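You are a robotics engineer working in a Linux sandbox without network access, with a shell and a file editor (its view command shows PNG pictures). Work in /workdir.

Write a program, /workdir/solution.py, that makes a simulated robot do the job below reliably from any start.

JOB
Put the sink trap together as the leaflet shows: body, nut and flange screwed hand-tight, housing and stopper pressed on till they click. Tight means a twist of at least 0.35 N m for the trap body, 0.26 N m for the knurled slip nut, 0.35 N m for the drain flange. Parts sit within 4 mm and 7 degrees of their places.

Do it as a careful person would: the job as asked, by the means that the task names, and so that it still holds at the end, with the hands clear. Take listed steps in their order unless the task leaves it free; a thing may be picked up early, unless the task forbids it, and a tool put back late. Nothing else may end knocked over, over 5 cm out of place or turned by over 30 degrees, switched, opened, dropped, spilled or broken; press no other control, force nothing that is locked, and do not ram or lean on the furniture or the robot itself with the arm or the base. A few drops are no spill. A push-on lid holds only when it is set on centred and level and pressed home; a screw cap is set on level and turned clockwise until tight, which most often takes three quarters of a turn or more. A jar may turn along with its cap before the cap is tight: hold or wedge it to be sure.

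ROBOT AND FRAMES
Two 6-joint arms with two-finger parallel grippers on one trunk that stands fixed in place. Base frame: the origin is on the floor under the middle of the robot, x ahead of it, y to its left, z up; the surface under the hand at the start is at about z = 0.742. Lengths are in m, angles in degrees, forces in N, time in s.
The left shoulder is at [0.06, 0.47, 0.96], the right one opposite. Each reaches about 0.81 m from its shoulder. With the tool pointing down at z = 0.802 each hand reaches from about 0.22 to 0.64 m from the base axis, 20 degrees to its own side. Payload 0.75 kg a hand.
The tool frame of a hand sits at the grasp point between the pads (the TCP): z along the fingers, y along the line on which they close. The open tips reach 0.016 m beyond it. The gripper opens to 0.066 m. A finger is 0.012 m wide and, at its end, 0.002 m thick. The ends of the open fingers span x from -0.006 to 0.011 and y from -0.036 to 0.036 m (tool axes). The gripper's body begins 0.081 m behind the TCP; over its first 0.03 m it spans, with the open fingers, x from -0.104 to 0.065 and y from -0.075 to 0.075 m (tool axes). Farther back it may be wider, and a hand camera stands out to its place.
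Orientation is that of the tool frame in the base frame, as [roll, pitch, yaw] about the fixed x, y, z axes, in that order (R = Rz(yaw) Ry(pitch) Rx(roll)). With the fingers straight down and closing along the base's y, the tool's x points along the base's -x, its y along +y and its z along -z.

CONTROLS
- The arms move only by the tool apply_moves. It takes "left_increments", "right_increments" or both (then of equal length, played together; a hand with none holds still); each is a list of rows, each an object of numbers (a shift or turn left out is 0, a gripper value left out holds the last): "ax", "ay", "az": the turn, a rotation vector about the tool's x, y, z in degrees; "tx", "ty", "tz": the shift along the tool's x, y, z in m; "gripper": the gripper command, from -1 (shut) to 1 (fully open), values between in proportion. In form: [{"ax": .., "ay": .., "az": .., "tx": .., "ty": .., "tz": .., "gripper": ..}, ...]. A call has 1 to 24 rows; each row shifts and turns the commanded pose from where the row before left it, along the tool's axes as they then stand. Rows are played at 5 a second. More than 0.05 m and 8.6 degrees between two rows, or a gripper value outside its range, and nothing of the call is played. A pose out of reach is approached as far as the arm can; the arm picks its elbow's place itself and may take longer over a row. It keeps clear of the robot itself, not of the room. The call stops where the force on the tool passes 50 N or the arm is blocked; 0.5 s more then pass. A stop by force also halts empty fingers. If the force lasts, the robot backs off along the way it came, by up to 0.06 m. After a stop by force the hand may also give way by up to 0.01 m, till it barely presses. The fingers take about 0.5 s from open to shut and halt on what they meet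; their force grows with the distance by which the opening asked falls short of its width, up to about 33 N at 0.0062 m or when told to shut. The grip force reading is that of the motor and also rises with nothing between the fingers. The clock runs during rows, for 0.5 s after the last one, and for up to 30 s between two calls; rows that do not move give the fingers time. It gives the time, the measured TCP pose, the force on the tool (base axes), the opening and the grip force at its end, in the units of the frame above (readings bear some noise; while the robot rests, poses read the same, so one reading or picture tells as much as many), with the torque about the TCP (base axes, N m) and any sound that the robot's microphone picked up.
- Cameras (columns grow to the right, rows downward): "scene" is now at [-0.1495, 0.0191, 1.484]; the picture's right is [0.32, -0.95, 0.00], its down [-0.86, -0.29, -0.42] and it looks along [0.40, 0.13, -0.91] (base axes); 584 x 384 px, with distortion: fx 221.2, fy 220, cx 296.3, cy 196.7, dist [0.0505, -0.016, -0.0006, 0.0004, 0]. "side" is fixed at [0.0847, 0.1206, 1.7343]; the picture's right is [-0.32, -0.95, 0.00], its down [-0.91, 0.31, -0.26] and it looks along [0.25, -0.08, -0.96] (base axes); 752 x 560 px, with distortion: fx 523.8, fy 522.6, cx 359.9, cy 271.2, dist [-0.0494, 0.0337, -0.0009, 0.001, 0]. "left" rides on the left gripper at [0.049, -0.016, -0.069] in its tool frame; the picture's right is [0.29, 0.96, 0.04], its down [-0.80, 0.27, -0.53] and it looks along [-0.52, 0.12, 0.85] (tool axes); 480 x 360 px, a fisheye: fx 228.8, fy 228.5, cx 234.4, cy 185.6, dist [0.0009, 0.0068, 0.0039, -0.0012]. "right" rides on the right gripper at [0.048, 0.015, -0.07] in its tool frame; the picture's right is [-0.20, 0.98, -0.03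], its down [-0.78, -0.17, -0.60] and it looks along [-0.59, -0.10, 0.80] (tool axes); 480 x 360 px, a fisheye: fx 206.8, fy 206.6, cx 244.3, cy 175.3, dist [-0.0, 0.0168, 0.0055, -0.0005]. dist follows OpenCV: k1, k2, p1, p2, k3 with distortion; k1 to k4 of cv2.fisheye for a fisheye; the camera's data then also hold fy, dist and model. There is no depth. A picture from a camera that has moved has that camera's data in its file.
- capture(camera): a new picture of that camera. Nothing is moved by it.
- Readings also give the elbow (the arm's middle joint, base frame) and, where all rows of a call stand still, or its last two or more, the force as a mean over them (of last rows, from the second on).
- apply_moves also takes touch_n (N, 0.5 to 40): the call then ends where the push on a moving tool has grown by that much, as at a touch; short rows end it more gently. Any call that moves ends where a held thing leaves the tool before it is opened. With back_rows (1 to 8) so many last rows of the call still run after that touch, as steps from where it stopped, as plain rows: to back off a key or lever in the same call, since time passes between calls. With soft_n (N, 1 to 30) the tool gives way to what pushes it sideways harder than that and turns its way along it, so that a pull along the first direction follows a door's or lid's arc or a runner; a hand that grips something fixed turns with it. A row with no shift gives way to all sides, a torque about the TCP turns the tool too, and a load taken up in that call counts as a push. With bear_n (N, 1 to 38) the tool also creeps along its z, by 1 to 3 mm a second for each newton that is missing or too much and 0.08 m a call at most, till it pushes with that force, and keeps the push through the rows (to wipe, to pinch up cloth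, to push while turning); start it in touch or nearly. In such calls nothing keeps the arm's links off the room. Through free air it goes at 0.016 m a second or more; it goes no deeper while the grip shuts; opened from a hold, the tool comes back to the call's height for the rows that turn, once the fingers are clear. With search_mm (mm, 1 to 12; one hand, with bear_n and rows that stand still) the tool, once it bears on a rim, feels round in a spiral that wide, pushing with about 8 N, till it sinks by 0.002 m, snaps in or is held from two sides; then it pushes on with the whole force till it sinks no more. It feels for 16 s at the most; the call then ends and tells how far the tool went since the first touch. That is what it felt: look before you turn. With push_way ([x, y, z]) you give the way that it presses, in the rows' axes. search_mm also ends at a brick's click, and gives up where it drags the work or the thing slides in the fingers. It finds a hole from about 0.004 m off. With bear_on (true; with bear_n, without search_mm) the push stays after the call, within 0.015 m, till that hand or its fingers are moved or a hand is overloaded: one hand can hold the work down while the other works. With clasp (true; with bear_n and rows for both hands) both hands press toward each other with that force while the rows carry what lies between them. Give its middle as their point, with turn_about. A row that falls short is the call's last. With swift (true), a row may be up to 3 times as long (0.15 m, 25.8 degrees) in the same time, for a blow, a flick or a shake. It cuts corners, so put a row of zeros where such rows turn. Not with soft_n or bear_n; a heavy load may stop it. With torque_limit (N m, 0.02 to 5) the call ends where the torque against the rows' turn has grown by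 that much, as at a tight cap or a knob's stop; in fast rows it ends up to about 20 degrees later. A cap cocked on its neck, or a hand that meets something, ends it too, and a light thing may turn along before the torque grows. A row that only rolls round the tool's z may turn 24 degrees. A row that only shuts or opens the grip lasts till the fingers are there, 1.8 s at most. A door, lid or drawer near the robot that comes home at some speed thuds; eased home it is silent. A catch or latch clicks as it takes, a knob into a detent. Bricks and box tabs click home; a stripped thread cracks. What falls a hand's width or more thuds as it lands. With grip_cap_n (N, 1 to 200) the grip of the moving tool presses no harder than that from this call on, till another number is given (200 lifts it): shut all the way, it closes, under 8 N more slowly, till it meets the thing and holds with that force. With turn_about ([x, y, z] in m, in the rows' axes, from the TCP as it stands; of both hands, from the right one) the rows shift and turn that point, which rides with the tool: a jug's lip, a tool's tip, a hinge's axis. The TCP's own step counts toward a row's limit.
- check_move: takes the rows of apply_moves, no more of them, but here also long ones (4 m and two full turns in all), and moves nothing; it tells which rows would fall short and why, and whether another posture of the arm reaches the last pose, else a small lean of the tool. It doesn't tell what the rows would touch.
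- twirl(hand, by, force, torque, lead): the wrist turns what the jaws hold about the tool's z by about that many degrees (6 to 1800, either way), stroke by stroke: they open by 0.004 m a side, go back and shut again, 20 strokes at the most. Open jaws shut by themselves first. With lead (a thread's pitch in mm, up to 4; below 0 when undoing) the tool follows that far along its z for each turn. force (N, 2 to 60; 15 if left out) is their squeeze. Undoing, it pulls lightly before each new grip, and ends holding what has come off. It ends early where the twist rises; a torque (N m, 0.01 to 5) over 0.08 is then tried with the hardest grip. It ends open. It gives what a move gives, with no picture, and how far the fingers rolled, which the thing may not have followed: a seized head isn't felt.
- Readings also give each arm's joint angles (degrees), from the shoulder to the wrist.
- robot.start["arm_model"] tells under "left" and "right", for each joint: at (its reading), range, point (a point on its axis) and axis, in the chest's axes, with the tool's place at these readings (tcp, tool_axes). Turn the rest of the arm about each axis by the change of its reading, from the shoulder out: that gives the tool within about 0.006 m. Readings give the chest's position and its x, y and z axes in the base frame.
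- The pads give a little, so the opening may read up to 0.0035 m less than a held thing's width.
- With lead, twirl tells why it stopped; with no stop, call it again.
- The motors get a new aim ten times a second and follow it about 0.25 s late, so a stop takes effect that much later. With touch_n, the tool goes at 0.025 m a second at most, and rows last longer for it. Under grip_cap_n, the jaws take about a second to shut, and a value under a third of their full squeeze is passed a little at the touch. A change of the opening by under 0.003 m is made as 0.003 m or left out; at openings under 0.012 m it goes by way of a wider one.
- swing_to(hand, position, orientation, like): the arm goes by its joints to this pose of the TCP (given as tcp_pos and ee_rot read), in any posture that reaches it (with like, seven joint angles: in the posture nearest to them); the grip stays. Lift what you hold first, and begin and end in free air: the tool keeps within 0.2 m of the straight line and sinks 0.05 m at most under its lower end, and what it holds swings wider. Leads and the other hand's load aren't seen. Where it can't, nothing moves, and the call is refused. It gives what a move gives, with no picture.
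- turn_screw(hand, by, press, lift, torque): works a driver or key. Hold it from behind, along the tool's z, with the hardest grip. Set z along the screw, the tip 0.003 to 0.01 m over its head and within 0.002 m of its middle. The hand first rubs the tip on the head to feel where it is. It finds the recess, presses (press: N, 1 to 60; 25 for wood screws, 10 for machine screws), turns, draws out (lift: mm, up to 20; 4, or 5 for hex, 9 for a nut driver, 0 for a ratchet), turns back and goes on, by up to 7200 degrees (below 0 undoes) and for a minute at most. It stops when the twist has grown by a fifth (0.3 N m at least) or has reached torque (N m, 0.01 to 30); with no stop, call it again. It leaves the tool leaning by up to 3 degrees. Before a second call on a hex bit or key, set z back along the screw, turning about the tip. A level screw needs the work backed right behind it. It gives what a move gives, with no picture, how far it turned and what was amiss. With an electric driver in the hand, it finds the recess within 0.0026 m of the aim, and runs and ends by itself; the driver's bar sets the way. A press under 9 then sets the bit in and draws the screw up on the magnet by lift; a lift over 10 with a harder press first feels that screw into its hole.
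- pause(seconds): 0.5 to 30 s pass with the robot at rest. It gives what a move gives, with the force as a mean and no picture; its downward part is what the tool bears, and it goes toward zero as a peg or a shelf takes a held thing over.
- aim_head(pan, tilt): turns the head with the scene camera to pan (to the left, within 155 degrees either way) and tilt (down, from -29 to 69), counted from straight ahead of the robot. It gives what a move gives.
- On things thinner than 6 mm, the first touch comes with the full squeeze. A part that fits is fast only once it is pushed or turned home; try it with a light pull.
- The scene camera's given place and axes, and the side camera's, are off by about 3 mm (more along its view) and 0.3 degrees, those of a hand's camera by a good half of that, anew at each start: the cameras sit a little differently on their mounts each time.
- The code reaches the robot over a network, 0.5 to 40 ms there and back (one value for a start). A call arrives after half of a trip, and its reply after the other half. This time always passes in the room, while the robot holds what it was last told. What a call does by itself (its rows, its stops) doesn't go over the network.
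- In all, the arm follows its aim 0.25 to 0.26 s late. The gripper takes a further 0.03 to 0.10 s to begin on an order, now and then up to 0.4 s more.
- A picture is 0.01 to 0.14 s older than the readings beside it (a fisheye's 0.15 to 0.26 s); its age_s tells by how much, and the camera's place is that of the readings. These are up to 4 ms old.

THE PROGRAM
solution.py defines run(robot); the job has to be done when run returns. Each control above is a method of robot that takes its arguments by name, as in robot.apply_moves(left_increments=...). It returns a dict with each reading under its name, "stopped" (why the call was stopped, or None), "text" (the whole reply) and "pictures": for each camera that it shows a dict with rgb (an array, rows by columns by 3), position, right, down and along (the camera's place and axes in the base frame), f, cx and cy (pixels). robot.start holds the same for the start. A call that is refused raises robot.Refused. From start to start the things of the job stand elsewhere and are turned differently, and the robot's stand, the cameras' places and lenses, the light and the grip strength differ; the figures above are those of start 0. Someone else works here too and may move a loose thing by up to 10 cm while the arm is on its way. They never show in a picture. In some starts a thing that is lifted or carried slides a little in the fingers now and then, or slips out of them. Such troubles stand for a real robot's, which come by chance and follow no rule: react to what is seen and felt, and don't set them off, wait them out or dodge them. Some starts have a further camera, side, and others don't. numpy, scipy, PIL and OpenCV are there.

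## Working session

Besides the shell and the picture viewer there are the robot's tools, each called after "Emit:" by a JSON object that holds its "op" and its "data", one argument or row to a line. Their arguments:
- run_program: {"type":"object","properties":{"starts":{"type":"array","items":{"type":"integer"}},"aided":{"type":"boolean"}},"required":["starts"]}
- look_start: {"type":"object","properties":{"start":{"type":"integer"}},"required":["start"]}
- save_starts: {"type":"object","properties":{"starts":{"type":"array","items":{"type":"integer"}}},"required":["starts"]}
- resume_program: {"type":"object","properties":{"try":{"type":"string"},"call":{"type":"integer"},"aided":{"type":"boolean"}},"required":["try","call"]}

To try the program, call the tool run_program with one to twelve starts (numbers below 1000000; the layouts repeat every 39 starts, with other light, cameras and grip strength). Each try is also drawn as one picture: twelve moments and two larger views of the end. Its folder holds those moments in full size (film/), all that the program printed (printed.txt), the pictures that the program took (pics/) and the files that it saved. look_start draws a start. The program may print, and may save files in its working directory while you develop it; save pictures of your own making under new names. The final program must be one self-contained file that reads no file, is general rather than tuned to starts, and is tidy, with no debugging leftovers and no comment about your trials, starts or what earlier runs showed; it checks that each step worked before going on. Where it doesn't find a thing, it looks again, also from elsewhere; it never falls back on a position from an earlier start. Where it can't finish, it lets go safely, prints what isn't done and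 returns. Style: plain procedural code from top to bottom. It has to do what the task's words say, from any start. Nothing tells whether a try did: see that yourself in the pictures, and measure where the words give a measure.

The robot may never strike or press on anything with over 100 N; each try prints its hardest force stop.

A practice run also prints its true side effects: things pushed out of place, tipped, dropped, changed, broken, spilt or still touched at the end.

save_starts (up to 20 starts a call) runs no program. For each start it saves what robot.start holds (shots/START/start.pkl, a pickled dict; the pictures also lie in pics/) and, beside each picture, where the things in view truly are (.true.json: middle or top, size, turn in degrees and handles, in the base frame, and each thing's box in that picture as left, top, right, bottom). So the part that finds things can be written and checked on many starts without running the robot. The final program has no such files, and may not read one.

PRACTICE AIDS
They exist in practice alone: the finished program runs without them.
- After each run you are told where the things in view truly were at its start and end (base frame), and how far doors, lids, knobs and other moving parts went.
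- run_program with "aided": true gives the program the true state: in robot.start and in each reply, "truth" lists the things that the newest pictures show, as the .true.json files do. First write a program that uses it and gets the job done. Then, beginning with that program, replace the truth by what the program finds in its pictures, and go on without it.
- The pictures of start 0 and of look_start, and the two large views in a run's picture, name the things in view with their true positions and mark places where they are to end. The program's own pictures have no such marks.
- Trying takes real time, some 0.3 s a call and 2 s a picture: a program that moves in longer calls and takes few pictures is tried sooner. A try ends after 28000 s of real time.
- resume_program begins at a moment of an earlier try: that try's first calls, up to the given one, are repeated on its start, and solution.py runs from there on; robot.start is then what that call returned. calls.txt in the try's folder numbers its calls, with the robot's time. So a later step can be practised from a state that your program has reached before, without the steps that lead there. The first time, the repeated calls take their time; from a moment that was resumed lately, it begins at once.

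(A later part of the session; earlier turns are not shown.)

```bash
cd /workdir && ls -la . src dev tmp runs | head -120 && cat build.sh && cat src/00_head.py src/10_math.py src/20_arm.py
```

```text
.:
total 68
drwxr-xr-x 10 agent agent  4096 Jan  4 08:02 .
drwxr-xr-x 22 root  root   4096 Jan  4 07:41 ..
drwxr-xr-x  2 agent agent  4096 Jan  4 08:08 __pycache__
-rwxr-xr-x  1 agent agent   312 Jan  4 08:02 build.sh
drwxr-xr-x  2 agent agent  4096 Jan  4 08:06 dev
drwxr-xr-x  2 agent agent  4096 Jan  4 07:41 pics
drwxr-xr-x  7 agent agent  4096 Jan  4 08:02 runs
drwxr-xr-x 28 agent agent  4096 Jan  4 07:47 shots
-rw-r--r--  1 agent agent 24257 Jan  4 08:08 solution.py
drwxr-xr-x  2 agent agent  4096 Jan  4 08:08 src
drwxr-xr-x  3 agent agent  4096 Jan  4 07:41 start0
drwxr-xr-x  2 agent agent  4096 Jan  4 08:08 tmp

dev:
total 56
drwxr-xr-x  2 agent agent  4096 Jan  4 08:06 .
drwxr-xr-x 10 agent agent  4096 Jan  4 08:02 ..
-rw-r--r--  1 agent agent  2528 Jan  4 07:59 ba.py
-rw-r--r--  1 agent agent  1922 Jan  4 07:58 cam.py
-rw-r--r--  1 agent agent     0 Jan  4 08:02 harness.py
-rw-r--r--  1 agent agent  2323 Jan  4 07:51 kin0.py
-rw-r--r--  1 agent agent 22846 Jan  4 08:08 lib.py
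-rw-r--r--  1 agent agent  1180 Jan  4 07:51 logger.py
-rw-r--r--  1 agent agent   787 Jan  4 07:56 mont.py
-rw-r--r--  1 agent agent  2004 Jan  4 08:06 off.py

runs:
total 28
drwxr-xr-x  7 agent agent 4096 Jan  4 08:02 .
drwxr-xr-x 10 agent agent 4096 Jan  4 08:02 ..
drwxr-xr-x  3 agent agent 4096 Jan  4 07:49 003_start15
drwxr-xr-x  4 agent agent 4096 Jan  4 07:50 004_start0
drwxr-xr-x  4 agent agent 4096 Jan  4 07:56 005_start1
drwxr-xr-x  4 agent agent 4096 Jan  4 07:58 006_start1
drwxr-xr-x  4 agent agent 4096 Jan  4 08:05 007_start1

src:
total 48
drwxr-xr-x  2 agent agent 4096 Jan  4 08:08 .
drwxr-xr-x 10 agent agent 4096 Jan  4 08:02 ..
-rw-r--r--  1 agent agent  393 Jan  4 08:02 00_head.py
-rw-r--r--  1 agent agent 1662 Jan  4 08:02 10_math.py
-rw-r--r--  1 agent agent 8587 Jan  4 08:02 20_arm.py
-rw-r--r--  1 agent agent 2509 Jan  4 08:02 30_cam.py
-rw-r--r--  1 agent agent 8343 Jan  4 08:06 35_calib.py
-rw-r--r--  1 agent agent 1352 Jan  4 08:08 50_survey.py

tmp:
total 146248
drwxr-xr-x  2 agent agent      4096 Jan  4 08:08 .
drwxr-xr-x 10 agent agent      4096 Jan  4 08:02 ..
-rw-r--r--  1 agent agent   1420378 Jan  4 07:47 a.png
-rw-r--r--  1 agent agent       751 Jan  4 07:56 a1.py
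-rw-r--r--  1 agent agent      1511 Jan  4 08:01 a2.py
-rw-r--r--  1 agent agent   1329150 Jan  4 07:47 b.png
-rw-r--r--  1 agent agent  16805161 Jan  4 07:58 ba1.pkl
-rw-r--r--  1 agent agent      1638 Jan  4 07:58 ba1.py
-rw-r--r--  1 agent agent     14619 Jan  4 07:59 ba2.pkl
-rw-r--r--  1 agent agent      1290 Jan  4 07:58 ba2.py
-rw-r--r--  1 agent agent     75776 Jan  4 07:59 ba3.pkl
-rw-r--r--  1 agent agent       909 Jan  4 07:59 ba3.py
-rw-r--r--  1 agent agent     29409 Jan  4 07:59 ba4.pkl
-rw-r--r--  1 agent agent      4242 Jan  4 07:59 ba4.py
-rw-r--r--  1 agent agent       502 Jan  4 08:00 ba5.py
-rw-r--r--  1 agent agent   3747395 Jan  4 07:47 c.png
-rw-r--r--  1 agent agent       892 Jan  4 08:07 cent.pkl
-rw-r--r--  1 agent agent      2178 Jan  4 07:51 e1.py
-rw-r--r--  1 agent agent      1666 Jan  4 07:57 e2.py
-rw-r--r--  1 agent agent      1776 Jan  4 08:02 e3.py
-rw-r--r--  1 agent agent       231 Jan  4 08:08 e4.py
-rw-r--r--  1 agent agent 123767470 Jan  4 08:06 g1.pkl
-rw-r--r--  1 agent agent       817 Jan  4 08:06 g1.py
-rw-r--r--  1 agent agent      2799 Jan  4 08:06 g2.py
-rw-r--r--  1 agent agent      1165 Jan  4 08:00 leaf.py
-rw-r--r--  1 agent agent   1119579 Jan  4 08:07 m.png
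-rw-r--r--  1 agent agent   1341095 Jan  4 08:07 m2.png
-rw-r--r--  1 agent agent       902 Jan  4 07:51 pnp.py
-rw-r--r--  1 agent agent       803 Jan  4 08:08 sz.py
-rw-r--r--  1 agent agent       688 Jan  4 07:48 tab.py
-rw-r--r--  1 agent agent       650 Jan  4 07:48 tab2.py
#!/bin/bash
# build.sh            -> final solution.py ; build.sh test.py -> solution.py with logger and a test's run()
cd /workdir
cat src/*.py > dev/lib.py
if [ -z "$1" ]; then cp dev/lib.py solution.py; else cat dev/lib.py dev/logger.py dev/harness.py "$@" > solution.py; fi
python3 -m py_compile solution.py
"""Put the sink trap together with two soft arms and the cameras on their hands."""
from types import SimpleNamespace as Record

import cv2
import numpy as np
from scipy import sparse
from scipy.optimize import linear_sum_assignment
from scipy.sparse.csgraph import connected_components
from scipy.spatial.transform import Rotation

MM = 0.001
DEG = np.pi / 180
UP = np.array([0.0, 0.0, 1.0])


# ---------------------------------------------------------------- poses

def unit(v):
    v = np.asarray(v, float)
    return v / (np.linalg.norm(v, axis=-1, keepdims=True) + 1e-12)


def length(v):
    return np.linalg.norm(v, axis=-1)


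def turn(vector):
    return Rotation.from_rotvec(vector).as_matrix()


def turn_vector(matrix):
    return Rotation.from_matrix(matrix).as_rotvec()


def about(axis, angle):
    """Rotation about x (0), y (1) or z (2)."""
    i, j = (axis + 1) % 3, (axis + 2) % 3
    matrix = np.eye(3)
    matrix[i, i] = matrix[j, j] = np.cos(angle)
    matrix[j, i] = np.sin(angle)
    matrix[i, j] = -matrix[j, i]
    return matrix


def angle_between(a, b):
    return np.arctan2(length(np.cross(a, b)), np.dot(a, b))


def turn_onto(a, b):
    """The shortest rotation that takes direction a to direction b."""
    return turn(unit(np.cross(a, b)) * angle_between(a, b))


def wrap(angle):
    return (angle + np.pi) % (2 * np.pi) - np.pi


def heading(angle):
    return np.array([np.cos(angle), np.sin(angle), 0.0])


def pose(rotation, position):
    matrix = np.eye(4)
    matrix[:3, :3], matrix[:3, 3] = rotation, position
    return matrix


def inverse(frame):
    return pose(frame[:3, :3].T, -frame[:3, :3].T @ frame[:3, 3])


def apply(frame, points):
    return np.asarray(points) @ frame[:3, :3].T + frame[:3, 3]


def shifted(frame, shift):
    return pose(frame[:3, :3], frame[:3, 3] + shift)


def swung(frame, rotation, centre):
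    """The frame after a rotation about a point."""
    return pose(rotation, centre - rotation @ centre) @ frame


def cross_matrix(v):
    return np.cross(np.eye(3), v[..., None, :])


# ---------------------------------------------------------------- arms

TOOL_IN_LINK = np.array([[0.0, 0, 1], [0, 1, 0], [-1, 0, 0]])
OPEN = 66 * MM


def make_arm(start, name):
    """Link lengths from the robot's own model; joint angles are counted right-handed on both arms."""
    model = start["arm_model"][name]
    point = np.array(model["point"])
    upper = point[3] - point[1]
    mirror = np.sign(model["axis"][0][2])
    return Record(
        name=name, shoulder=point[1] + start["chest position"], upper=length(upper),
        crank=angle_between(UP, upper) - model["at"][1] * DEG, fore=length(point[5] - point[3]),
        hand=length(model["tcp"] - point[5]), sign=np.array([mirror, 1, 1, mirror, 1, mirror]),
        limits=np.delete(model["range"], 2, 0) * DEG, mount=None, errors=np.zeros(15),
        read=None, aim=None, gap=OPEN, force=None, moment=None, holds=None,
        side=np.zeros(6), bias=np.zeros(6), play=np.zeros(6))


def chain(arm, q):
    """Tool pose, joint axes and points on them, for true joint angles."""
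    waist = about(2, q[0])
    elbow = arm.shoulder + arm.upper * (waist @ about(1, q[1] + arm.crank))[:, 2]
    fore = waist @ about(1, q[1] + q[2] - np.pi / 2) @ about(0, q[3])
    wrist = elbow + arm.fore * fore[:, 0]
    link = fore @ about(1, q[4]) @ about(0, q[5])
    axes = np.array([UP, waist[:, 1], waist[:, 1], fore[:, 0], fore[:, 1], link[:, 0]])
    points = np.array([arm.shoulder, arm.shoulder, elbow, wrist, wrist, wrist])
    return pose(link @ TOOL_IN_LINK, wrist + arm.hand * link[:, 0]), axes, points


def jacobian(arm, q, point):
    """Shift of a point that rides on the tool, and the tool's turn, for each joint."""
    _, axes, points = chain(arm, q)
    return np.vstack([np.cross(axes, point - points).T, axes.T])


def solve(arm, tool, near=None):
    """True joint angles for a tool pose, or None where the arm can't take it with room to spare."""
    reach = tool[:3, 3] - arm.hand * tool[:3, 2] - arm.shoulder
    span = length(reach)
    if not 0.15 < span < arm.upper + arm.fore - 0.012:
        return None
    waist = np.arctan2(reach[1], reach[0])
    slope = np.arccos(reach[2] / span)
    upper = slope - np.arccos((arm.upper ** 2 + span ** 2 - arm.fore ** 2) / (2 * arm.upper * span))
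    fore = slope + np.arccos((arm.fore ** 2 + span ** 2 - arm.upper ** 2) / (2 * arm.fore * span))
    wrist = (about(2, waist) @ about(1, fore - np.pi / 2)).T @ tool[:3, :3] @ TOOL_IN_LINK.T
    options = []
    for flip in (1, -1):
        q = np.array([waist, upper - arm.crank, fore - upper + arm.crank,
                      np.arctan2(flip * wrist[1, 0], -flip * wrist[2, 0]),
                      flip * np.arccos(np.clip(wrist[0, 0], -1, 1)),
                      np.arctan2(flip * wrist[0, 1], flip * wrist[0, 2])])
        options.append((abs(q[3] - (0 if near is None else near[3])), flip, q))
    q = min(options)[2]
    motor = q - arm.errors[:6]
    return q if np.all((motor > arm.limits[:, 0] + 3 * DEG) & (motor < arm.limits[:, 1] - 3 * DEG)) else None


def levers(arm, q):
    """How far the arm's weight hangs out from the shoulder, the elbow and the wrist."""
    hand = arm.hand * (np.sin(q[1] + q[2]) * np.cos(q[4]) + np.cos(q[1] + q[2]) * np.sin(q[4]) * np.cos(q[3]))
    fore = arm.fore * np.sin(q[1] + q[2]) + 0.35 * hand
    return np.array([0, 1.6 * arm.upper * np.sin(q[1] + arm.crank) + fore, fore, 0, hand, 0])


def joint_errors(arm, q):
    """Matrix from the joints' zero errors and the links' bending to true minus read angles."""
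    return np.hstack([np.eye(6), np.diag(levers(arm, q))[:, [1, 2, 4]]])


def true_angles(arm, read=None):
    read = arm.read if read is None else read
    return read + joint_errors(arm, read) @ arm.errors[:9]


def tool_pose(arm, read=None):
    return chain(arm, true_angles(arm, read))[0]


def read_pose(reply, name):
    return pose(Rotation.from_euler("xyz", reply[name + "_ee_rot"], degrees=True).as_matrix(),
                reply[name + "_tcp_pos"])


def take_readings(job, reply):
    """Keep what a reply tells. The tool's position sharpens the coarser joint readings."""
    job.reply = reply
    for arm in job.arms:
        q = np.delete(reply[arm.name + "_joint angles"], 2) * DEG * arm.sign
        tool, told = chain(arm, q)[0], read_pose(reply, arm.name)
        weight = np.repeat([15.0, 1.0], 3)
        miss = np.r_[told[:3, 3] - tool[:3, 3], turn_vector(told[:3, :3] @ tool[:3, :3].T)] * weight
        slope = jacobian(arm, q, tool[:3, 3]) * weight[:, None]
        arm.read = q + np.linalg.solve(slope.T @ slope + np.eye(6), slope.T @ miss)
        arm.gap = reply[arm.name + "_finger_gap"]
        arm.force = np.array(reply.get(arm.name + "_mean force", reply[arm.name + "_wrist_force"]))
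        arm.moment = np.array(reply[arm.name + "_moment"])
    return reply


def lead(arm, q):
    """How far the motors' aim must lie beyond the true angles q, against sag and friction."""
    lever = levers(arm, q)
    friction = (np.array([0.12, 0, 0.4, 0.13, 0.17, 0.25]) + lever * [0, 1.3, 0, 0, 0, 0]) * DEG + arm.play
    sag = lever * [0, 1.8, 1.6, 0, 1.0, 0] * DEG
    return arm.side * friction - sag + arm.bias - joint_errors(arm, q) @ arm.errors[:9]


def rows_between(arm, first, last):
    """Rows that take the commanded pose from one set of motor aims to the next."""
    step = inverse(chain(arm, first)[0]) @ chain(arm, last)[0]
    spin = turn_vector(step[:3, :3]) / DEG
    if length(step[:3, 3]) > 0.048 or length(spin) > 8.5:
        middle = (first + last) / 2
        return rows_between(arm, first, middle) + rows_between(arm, middle, last)
    return [dict(zip(("tx", "ty", "tz", "ax", "ay", "az"), np.r_[step[:3, 3], spin].tolist()))]


def learn_lag(arm, goal):
    """Adapt the sag and friction figures to where a free move has ended."""
    miss = np.clip(goal - true_angles(arm), -DEG, DEG) * (abs(arm.side) > 0.99)
    arm.bias += 0.4 * miss
    arm.play = np.clip(arm.play + 0.15 * miss * arm.side, -0.1 * DEG * np.array([1, 4, 3, 1, 1, 1]), 0.6 * DEG)


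def follow(job, arm, path, free=True, strain=None, rest=1, **options):
    """Run through true joint angles, one a row. strain: further motor aim for each row, to press with."""
    rows, before = [], true_angles(arm)
    for k, q in enumerate(path):
        arm.side = np.clip(arm.side + (q - before) / (0.08 * DEG), -1, 1)
        aim = q + lead(arm, q) + (0 if strain is None else strain[k])
        rows += rows_between(arm, arm.aim, aim)
        arm.aim, before = aim, q
    rows += [{"tz": 0.0}] * rest
    for k in range(0, len(rows), 24):
        reply = take_readings(job, job.robot.apply_moves(**{arm.name + "_increments": rows[k:k + 24]}, **options))
        if reply["stopped"]:
            arm.aim = true_angles(arm) + lead(arm, true_angles(arm))
            return reply
    if free:
        learn_lag(arm, before)
    return reply


def swing(job, arm, q):
    """Go to joint angles by the robot's own joint move; this also makes the motors' aim known."""
    arm.side = np.clip(arm.side + (q - true_angles(arm)) / (0.08 * DEG), -1, 1)
    aim = q + lead(arm, q)
    tool = chain(arm, aim)[0]
    take_readings(job, job.robot.swing_to(
        hand=arm.name, position=tool[:3, 3].tolist(), like=np.insert(aim * arm.sign / DEG, 2, 0).tolist(),
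        orientation=Rotation.from_matrix(tool[:3, :3]).as_euler("xyz", degrees=True).tolist()))
    arm.aim = aim


def line(arm, goal, step=15 * MM, start=None):
    """Joint angles along a straight move of the tool, or None if it leaves the arm's reach."""
    q = true_angles(arm) if start is None else start
    first = chain(arm, q)[0]
    shift, spin = goal[:3, 3] - first[:3, 3], turn_vector(goal[:3, :3] @ first[:3, :3].T)
    count = int(max(length(shift) / step, length(spin) / min(7 * DEG, step / 0.08))) + 1
    path = []
    for part in np.arange(1, count + 1) / count:
        after = solve(arm, pose(turn(spin * part) @ first[:3, :3], first[:3, 3] + shift * part), q)
        if after is None or abs(after - q).max() > 40 * DEG:
            return None
        path.append(after)
        q = after
    return path


def glide(job, arm, goal, step=15 * MM, **options):
    path = line(arm, goal, step)
    if path is None:
        raise RuntimeError("a straight move is out of the %s arm's reach" % arm.name)
    return follow(job, arm, path, **options)


def set_fingers(job, arm, gap, **options):
    row = {"gripper": float(np.clip(2 * gap / OPEN - 1, -1, 1))}
    return take_readings(job, job.robot.apply_moves(**{arm.name + "_increments": [row]}, **options))
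```

```bash
cd /workdir && cat src/30_cam.py src/35_calib.py src/50_survey.py dev/logger.py dev/off.py tmp/e4.py
```

```text
# ---------------------------------------------------------------- cameras

def snap(job, arm):
    """Take a picture with a hand's camera and keep the readings that go with it."""
    lens = job.robot.capture(camera=arm.name)["pictures"][arm.name]
    told = pose(Rotation.from_matrix(np.array([lens["right"], lens["down"], lens["along"]]).T).as_matrix(),
                lens["position"])
    if arm.mount is None:
        arm.mount = inverse(chain(arm, arm.read)[0]) @ told
    return Record(arm=arm, lens=lens, rgb=np.ascontiguousarray(lens["rgb"], np.uint8), read=arm.read.copy(),
                  gap=arm.gap, slopes=None, clear=None)


def camera_in_tool(arm):
    return pose(turn(arm.errors[12:]) @ arm.mount[:3, :3], arm.mount[:3, 3] + arm.errors[9:12])


def camera_pose(shot):
    return tool_pose(shot.arm, shot.read) @ camera_in_tool(shot.arm)


def to_pixels(lens, points):
    """Fisheye projection of points given in the camera's frame."""
    across = np.hypot(points[..., 0], points[..., 1]) + 1e-12
    angle = np.arctan2(across, points[..., 2])
    bent = angle * np.polyval(np.r_[lens["dist"][3::-1], 1], np.minimum(angle, 1.5) ** 2)
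    return points[..., :2] * (bent / across)[..., None] * [lens["f"], lens["fy"]] + [lens["cx"], lens["cy"]]


def to_rays(lens, pixels):
    flat = (np.asarray(pixels, float) - [lens["cx"], lens["cy"]]) / [lens["f"], lens["fy"]]
    bent = angle = length(flat)[..., None]
    for _ in range(8):
        angle = bent / np.polyval(np.r_[lens["dist"][3::-1], 1], np.minimum(angle, 1.5) ** 2)
    return np.concatenate([unit(flat) * np.sin(angle), np.cos(angle)], -1)


def project(shot, points):
    return to_pixels(shot.lens, apply(inverse(camera_pose(shot)), points))


def sample(image, pixels):
    """Image values at an array of pixel positions; zero outside the picture."""
    flat = pixels.reshape(-1, 2).astype(np.float32)
    grid = np.resize(flat, (len(flat) // 1024 + 1, 1024, 2))
    values = cv2.remap(image, grid, None, cv2.INTER_LINEAR)
    return values.reshape((-1,) + image.shape[2:])[:len(flat)].reshape(pixels.shape[:-1] + image.shape[2:])


def gaze_pose(arm, eye, target, ahead):
    """Tool pose that puts the camera at eye, with the target seen just past the fingertips."""
    camera = camera_in_tool(arm)[:3, 3]
    sight = unit([0.022, 0, 0.016] - camera)
    rotation = Rotation.align_vectors([unit(target - eye), ahead], [sight, [-1, 0, 0]], [np.inf, 1])[0].as_matrix()
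    return pose(rotation, eye - rotation @ camera)


# ---------------------------------------------------------------- finding the arms' errors

PIXEL = 1 / 215.0
READ_NOISE = 0.03 * DEG
ERROR_SPREAD = np.r_[np.array([1.5, 1, 1, 3, 3, 3, 0.6, 0.8, 0.8]) * DEG, [2 * MM] * 3, [0.2 * DEG] * 3]


def finger_hulls(gap):
    """Corners of the convex pieces that make up both fingers, in the tool's frame."""
    levels = [(0.0175, -0.007, 0.007, 0.004), (-0.030, -0.011, 0.018, 0.018), (-0.046, -0.013, 0.022, 0.034),
              (-0.081, -0.016, 0.026, 0.038)]
    return [np.array([[x, side * (gap / 2 + y), z] for z, low, high, thick in levels[k:k + 2]
                      for x in (low, high) for y in (0, thick)]) for side in (-1, 1) for k in range(3)]


def paint_hull(mask, pixels):
    cv2.fillConvexPoly(mask, cv2.convexHull(np.round(pixels).astype(np.int32)), 0)


def clear_view(shot):
    """Mask of the picture without the fingers and the lens's dark rim."""
    if shot.clear is None:
        mask = np.zeros(shot.rgb.shape[:2], np.uint8)
        centre = np.array([shot.lens["cx"], shot.lens["cy"]])
        rim = to_pixels(shot.lens, np.array([np.sin(58 * DEG), 0, np.cos(58 * DEG)])) - centre
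        cv2.circle(mask, np.round(centre).astype(int).tolist(), int(rim[0]), 1, -1)
        into_camera = inverse(camera_in_tool(shot.arm))
        for hull in finger_hulls(shot.gap):
            points = np.vstack([(hull[:, None] * k + hull * (1 - k)).reshape(-1, 3) for k in (0.25, 0.5)])
            paint_hull(mask, to_pixels(shot.lens, apply(into_camera, points)))
        shot.clear = cv2.erode(mask, np.ones((5, 5)), borderValue=0)
    return shot.clear


def camera_slopes(job, shots):
    """How each camera shifts and turns with both arms' errors and with each picture's reading noise."""
    slopes = np.zeros((len(shots), 6, 30 + 6 * len(shots)))
    for k, shot in enumerate(shots):
        arm, first = shot.arm, 15 * (shot.arm is job.arms[1])
        joints = jacobian(arm, true_angles(arm, shot.read), camera_pose(shot)[:3, 3])
        slopes[k, :, first:first + 9] = joints @ joint_errors(arm, shot.read)
        slopes[k, :, first + 9:first + 15] = np.kron(np.eye(2), tool_pose(arm, shot.read)[:3, :3])
        slopes[k, :, 30 + 6 * k:36 + 6 * k] = joints
    return slopes


def correct_arms(job, shots, change):
    for k, arm in enumerate(job.arms):
        arm.errors = arm.errors + change[15 * k:15 * k + 15]
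    for shot, noise in zip(shots, change[30:].reshape(-1, 6)):
        shot.read, shot.clear = shot.read + noise, None


def match_features(shots):
    """Rays to distinct spots in all pictures, the picture of each, and the pairs that look alike."""
    sift = cv2.SIFT_create(1200, contrastThreshold=0.012, enable_precise_upscale=True)
    rays, looks, pairs = [], [], []
    for shot in shots:
        spots, look = sift.detectAndCompute(cv2.cvtColor(shot.rgb, cv2.COLOR_RGB2GRAY), clear_view(shot))
        fine = np.array([spot.size < 10 for spot in spots])
        rays.append(to_rays(shot.lens, [spot.pt for spot in spots])[fine])
        looks.append(np.sqrt(look / look.sum(1, keepdims=True))[fine])
    first = np.cumsum([0] + [len(r) for r in rays])
    for i in range(len(shots)):
        for j in range(i):
            unlike = 1 - looks[i] @ looks[j].T
            mine, theirs = np.arange(len(unlike)), unlike.argmin(1)
            best, second = np.partition(unlike, 1, axis=1)[:, :2].T
            good = (unlike.argmin(0)[theirs] == mine) & (best < 0.65 * second)
            pairs.append(np.c_[first[i] + mine[good], first[j] + theirs[good]])
    return np.vstack(rays), np.repeat(np.arange(len(shots)), np.diff(first)), np.vstack(pairs)


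def world_rays(shots, rays, picture):
    cameras = np.array([camera_pose(shot) for shot in shots])[picture]
    return cameras[:, :3, 3], np.einsum("nij,nj->ni", cameras[:, :3, :3], rays)


def make_rays_meet(job, shots, rays, picture, pairs):
    """First estimate of the arms' errors: matched rays have to cross. Returns the pairs that do."""
    one, two = pairs.T
    spread = np.tile(ERROR_SPREAD, 2)
    for tolerance in np.geomspace(12, 0.6, 24):
        eyes, ways = world_rays(shots, rays, picture)
        a, b, base = ways[one], ways[two], eyes[two] - eyes[one]
        size = PIXEL * np.sqrt(length(np.cross(base, a)) ** 2 + length(np.cross(base, b)) ** 2 + 1e-4)
        normal = np.cross(a, b)
        miss = (normal * base).sum(1) / size
        cameras = camera_slopes(job, shots)[:, :, :30]
        slope = (np.einsum("ni,nij->nj", np.c_[-normal, np.cross(a, np.cross(b, base))], cameras[picture[one]])
                 + np.einsum("ni,nij->nj", np.c_[normal, np.cross(b, np.cross(base, a))], cameras[picture[two]]))
        slope /= size[:, None]
        weight = 0.1 / (tolerance ** 2 + miss ** 2)
        errors = np.concatenate([arm.errors for arm in job.arms])
        correct_arms(job, [], -np.linalg.solve((slope.T * weight) @ slope + np.diag(spread ** -2),
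                                               slope.T @ (weight * miss) + errors / spread ** 2))
    return pairs[abs(miss) < 1.5]


def triangulate(eyes, ways, spot):
    """Where each spot's rays meet, each ray's miss in pixels, and how wide apart the spot's rays are."""
    across = np.eye(3) - ways[:, :, None] * ways[:, None, :]
    miss = np.zeros(len(spot))
    for _ in range(8):
        weighted = across / (1 + miss ** 2)[:, None, None]
        normal, pull = np.zeros((spot.max() + 1, 3, 3)), np.zeros((spot.max() + 1, 3, 1))
        np.add.at(normal, spot, weighted)
        np.add.at(pull, spot, weighted @ eyes[:, :, None])
        points = np.linalg.solve(normal + 1e-12 * np.eye(3), pull)[:, :, 0]
        miss = length(unit(points[spot] - eyes) - ways) / PIXEL
    values = abs(np.linalg.eigvalsh(normal)) + 1e-20
    return points, miss, np.sqrt(values[:, 0] / values[:, 2])


def calibrate(job, shots):
    """Bundle adjustment of the joints' and camera mounts' errors on spots that several pictures share."""
    rays, picture, pairs = match_features(shots)
    pairs = make_rays_meet(job, shots, rays, picture, pairs)
    links = sparse.coo_matrix((np.ones(len(pairs)), pairs.T), (len(rays),) * 2)
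    spot = connected_components(links, directed=False)[1]
    points, miss, width = triangulate(*world_rays(shots, rays, picture), spot)
    keep = (miss < 2.5) & (width[spot] > 0.03)
    keep &= np.bincount(spot, keep)[spot] >= 3
    rays, picture = rays[keep], picture[keep]
    used, spot = np.unique(spot[keep], return_inverse=True)
    points, rows = points[used], np.arange(len(rays) + 1)
    spread = np.r_[np.tile(ERROR_SPREAD, 2), np.full(6 * len(shots), READ_NOISE)]
    total = np.r_[job.arms[0].errors, job.arms[1].errors, np.zeros(6 * len(shots))]
    for _ in range(15):
        eyes, ways = world_rays(shots, rays, picture)
        seen, far = unit(points[spot] - eyes), length(points[spot] - eyes)
        miss = length(seen - ways) / PIXEL
        weight = (1 / PIXEL / np.sqrt(0.1 + miss ** 2))[:, None, None]
        by_point = (np.eye(3) - seen[:, :, None] * seen[:, None, :]) / far[:, None, None] * weight
        by_camera = np.concatenate([-by_point, cross_matrix(ways) * weight], 2)
        cameras = sparse.bsr_matrix((by_camera, picture, rows), (3 * len(rays), 6 * len(shots))).tocsr()
        spots = sparse.bsr_matrix((by_point, spot, rows), (3 * len(rays), 3 * len(points))).tocsr()
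        firmness = np.zeros((len(points), 3, 3)) + 10 * np.eye(3)
        np.add.at(firmness, spot, by_point.transpose(0, 2, 1) @ by_point)
        give = sparse.block_diag(np.linalg.inv(firmness)).tocsr()
        residual, coupling = ((seen - ways) * weight[:, 0]).ravel(), cameras.T @ spots
        slopes = camera_slopes(job, shots).reshape(6 * len(shots), -1)
        normal = slopes.T @ (cameras.T @ cameras - coupling @ give @ coupling.T).toarray() @ slopes
        pull = slopes.T @ (cameras.T @ residual - coupling @ (give @ (spots.T @ residual)))
        change = -np.linalg.solve(normal + np.diag(spread ** -2), pull + total / spread ** 2)
        points -= (give @ (spots.T @ residual + coupling.T @ (slopes @ change))).reshape(-1, 3)
        total += change
        correct_arms(job, shots, change)
    return Record(points=points, miss=np.median(miss), count=np.bincount(picture, miss < 0.7, len(shots)),
                  firmness=normal + np.diag(spread ** -2))


# ---------------------------------------------------------------- looking round

PARKED = np.array([5, 0, 85, 0, 90, 0]) * DEG
FINGERS_DOWN = np.diag([-1.0, 1.0, -1.0])


def survey_pose(arm, x, y, z, yaw, lean):
    """A pose on the arm's own side; yaw counts toward the other side, lean away from the shoulder."""
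    side = np.sign(arm.shoulder[1])
    place = np.array([x, side * y, z])
    outward = unit((place - arm.shoulder) * [1, 1, 0])
    return pose(turn(np.cross(outward, UP) * lean * DEG) @ about(2, -side * yaw * DEG) @ FINGERS_DOWN, place)


def survey(job, arm):
    """Pictures of the board and the leaflet from many postures of one arm."""
    places = [(0.33, 0.38, 0.93, 10, 0), (0.28, 0.22, 0.91, 0, -12), (0.30, 0.06, 0.91, -10, -5),
              (0.42, 0.03, 0.90, 10, 8), (0.56, 0.06, 0.91, -40, 25), (0.52, 0.20, 0.90, 20, 0),
              (0.52, 0.34, 0.92, 70, -10), (0.42, 0.22, 0.89, 110, 0), (0.44, 0.15, 0.92, 185, 0),
              (0.40, 0.15, 0.89, -80, 0), (0.36, 0.12, 1.02, 15, 5), (0.50, 0.10, 0.92, 25, 35),
              (0.46, 0.02, 0.93, 40, 85), (0.38, -0.02, 0.94, 55, 80)]
    shots = []
    for place in places:
        q = solve(arm, survey_pose(arm, *place))
        swing(job, arm, q)
        follow(job, arm, [q])
        shots.append(snap(job, arm))
    swing(job, arm, PARKED)
    return shots
import pickle, time, numpy as np
class Logged:
    """Development proxy: appends every call and reply (without pixels) to log.pkl."""
    def __init__(self, robot):
        self._r=robot; self.start=robot.start; self.Refused=robot.Refused; self.n=0
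        self._f=open('log.pkl','wb'); self.truth={}
        self._put('start',{},robot.start)
    def _put(self,name,k,r):
        for t in r.get('truth') or []: self.truth[t['name']]=dict(t,n=self.n)
        r=dict(r); r['pictures']={c:{a:b for a,b in p.items() if a!='rgb'} for c,p in r.get('pictures',{}).items()}
        pickle.dump((self.n,name,k,r),self._f); self._f.flush()
    def note(self,tag,**k):
        pickle.dump((self.n,'note:'+tag,k,{}),self._f); self._f.flush()
    def __getattr__(self,name):
        def call(**k):
            self.n+=1
            try: r=getattr(self._r,name)(**k)
            except self.Refused as e:
                self._put(name,k,{'refused':str(e)}); raise
            self._put(name,k,r); return r
        return call
def read(d):
    out=[]
    with open(d+'/log.pkl','rb') as f:
        while True:
            try: out.append(pickle.load(f))
            except EOFError: return out
"""Offline helpers: load a run's log and pictures as the program had them."""
import sys,glob,pickle,json,time
sys.path.insert(0,'/workdir/dev')
from lib import *
from logger import read
from mont import mont
np.set_printoptions(precision=2,suppress=True,linewidth=220,sign=' ',floatmode='fixed')
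def rundir(k):
    return glob.glob(f'/workdir/runs/{int(k):03d}_*')[0]
def load(k,job=None,limit=10**9):
    d=rundir(k); L=read(d); s=L[0][3]
    files=sorted((f for f in glob.glob(d+'/pics/*.png') if '/000_' not in f),key=lambda f:int(f.split('/')[-1].split('_')[0]))
    ncap=sum(x[1]=='capture' for x in L); files=files[len(files)-ncap:]
    if job is None: job=Record(arms=[make_arm(s,h) for h in('left','right')],truth={})
    shots=[];i=0; job.notes=[]
    for n,name,kw,r in L:
        if name.startswith('note:'): job.notes.append((n,name[5:],kw,len(shots)))
        for t in r.get('truth') or []: job.truth.setdefault(t['name'],t)
        if 'left_tcp_pos' in r: take_readings(job,r)
        if name=='capture':
            c=kw['camera']; f=files[i]; i+=1; assert f.endswith(c+'.png')
            if c not in('left','right'): continue
            if len(shots)>=limit: break
            r['pictures'][c]['rgb']=cv2.imread(f)[...,::-1]
            job.robot=Record(capture=lambda camera:r)
            sh=snap(job,job.arms[c=='right']); sh.n=n; sh.file=f; sh.truth={t['name']:t for t in r.get('truth') or []}; shots.append(sh)
    return job,shots
def crop(shot,c,half=.04,px=400,up=UP):
    """Pinhole view centred on point c; returns the picture and a projector."""
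    C=camera_pose(shot); e=C[:3,3]; z=unit(c-e); x=unit(np.cross(z,up)); y=np.cross(z,x); d=length(c-e)
    g=(np.arange(px)-(px-1)/2)*2*half/px; a,b=np.meshgrid(g,g)
    uv=project(shot,c+a[...,None]*x+b[...,None]*y).astype('f4')
    im=cv2.remap(np.ascontiguousarray(shot.rgb[...,::-1]),uv,None,cv2.INTER_CUBIC)
    def pr(P):
        v=P-e; return np.stack([v@x,v@y],-1)/(v@z)[...,None]*d*px/2/half+(px-1)/2
    return im,pr
def run(robot):
    robot=Logged(robot); s=robot.start
    job=Record(robot=robot,arms=[make_arm(s,h) for h in('left','right')]); take_readings(job,s)
    for a in job.arms: swing(job,a,PARKED)
    for a in job.arms: survey(job,a)
```

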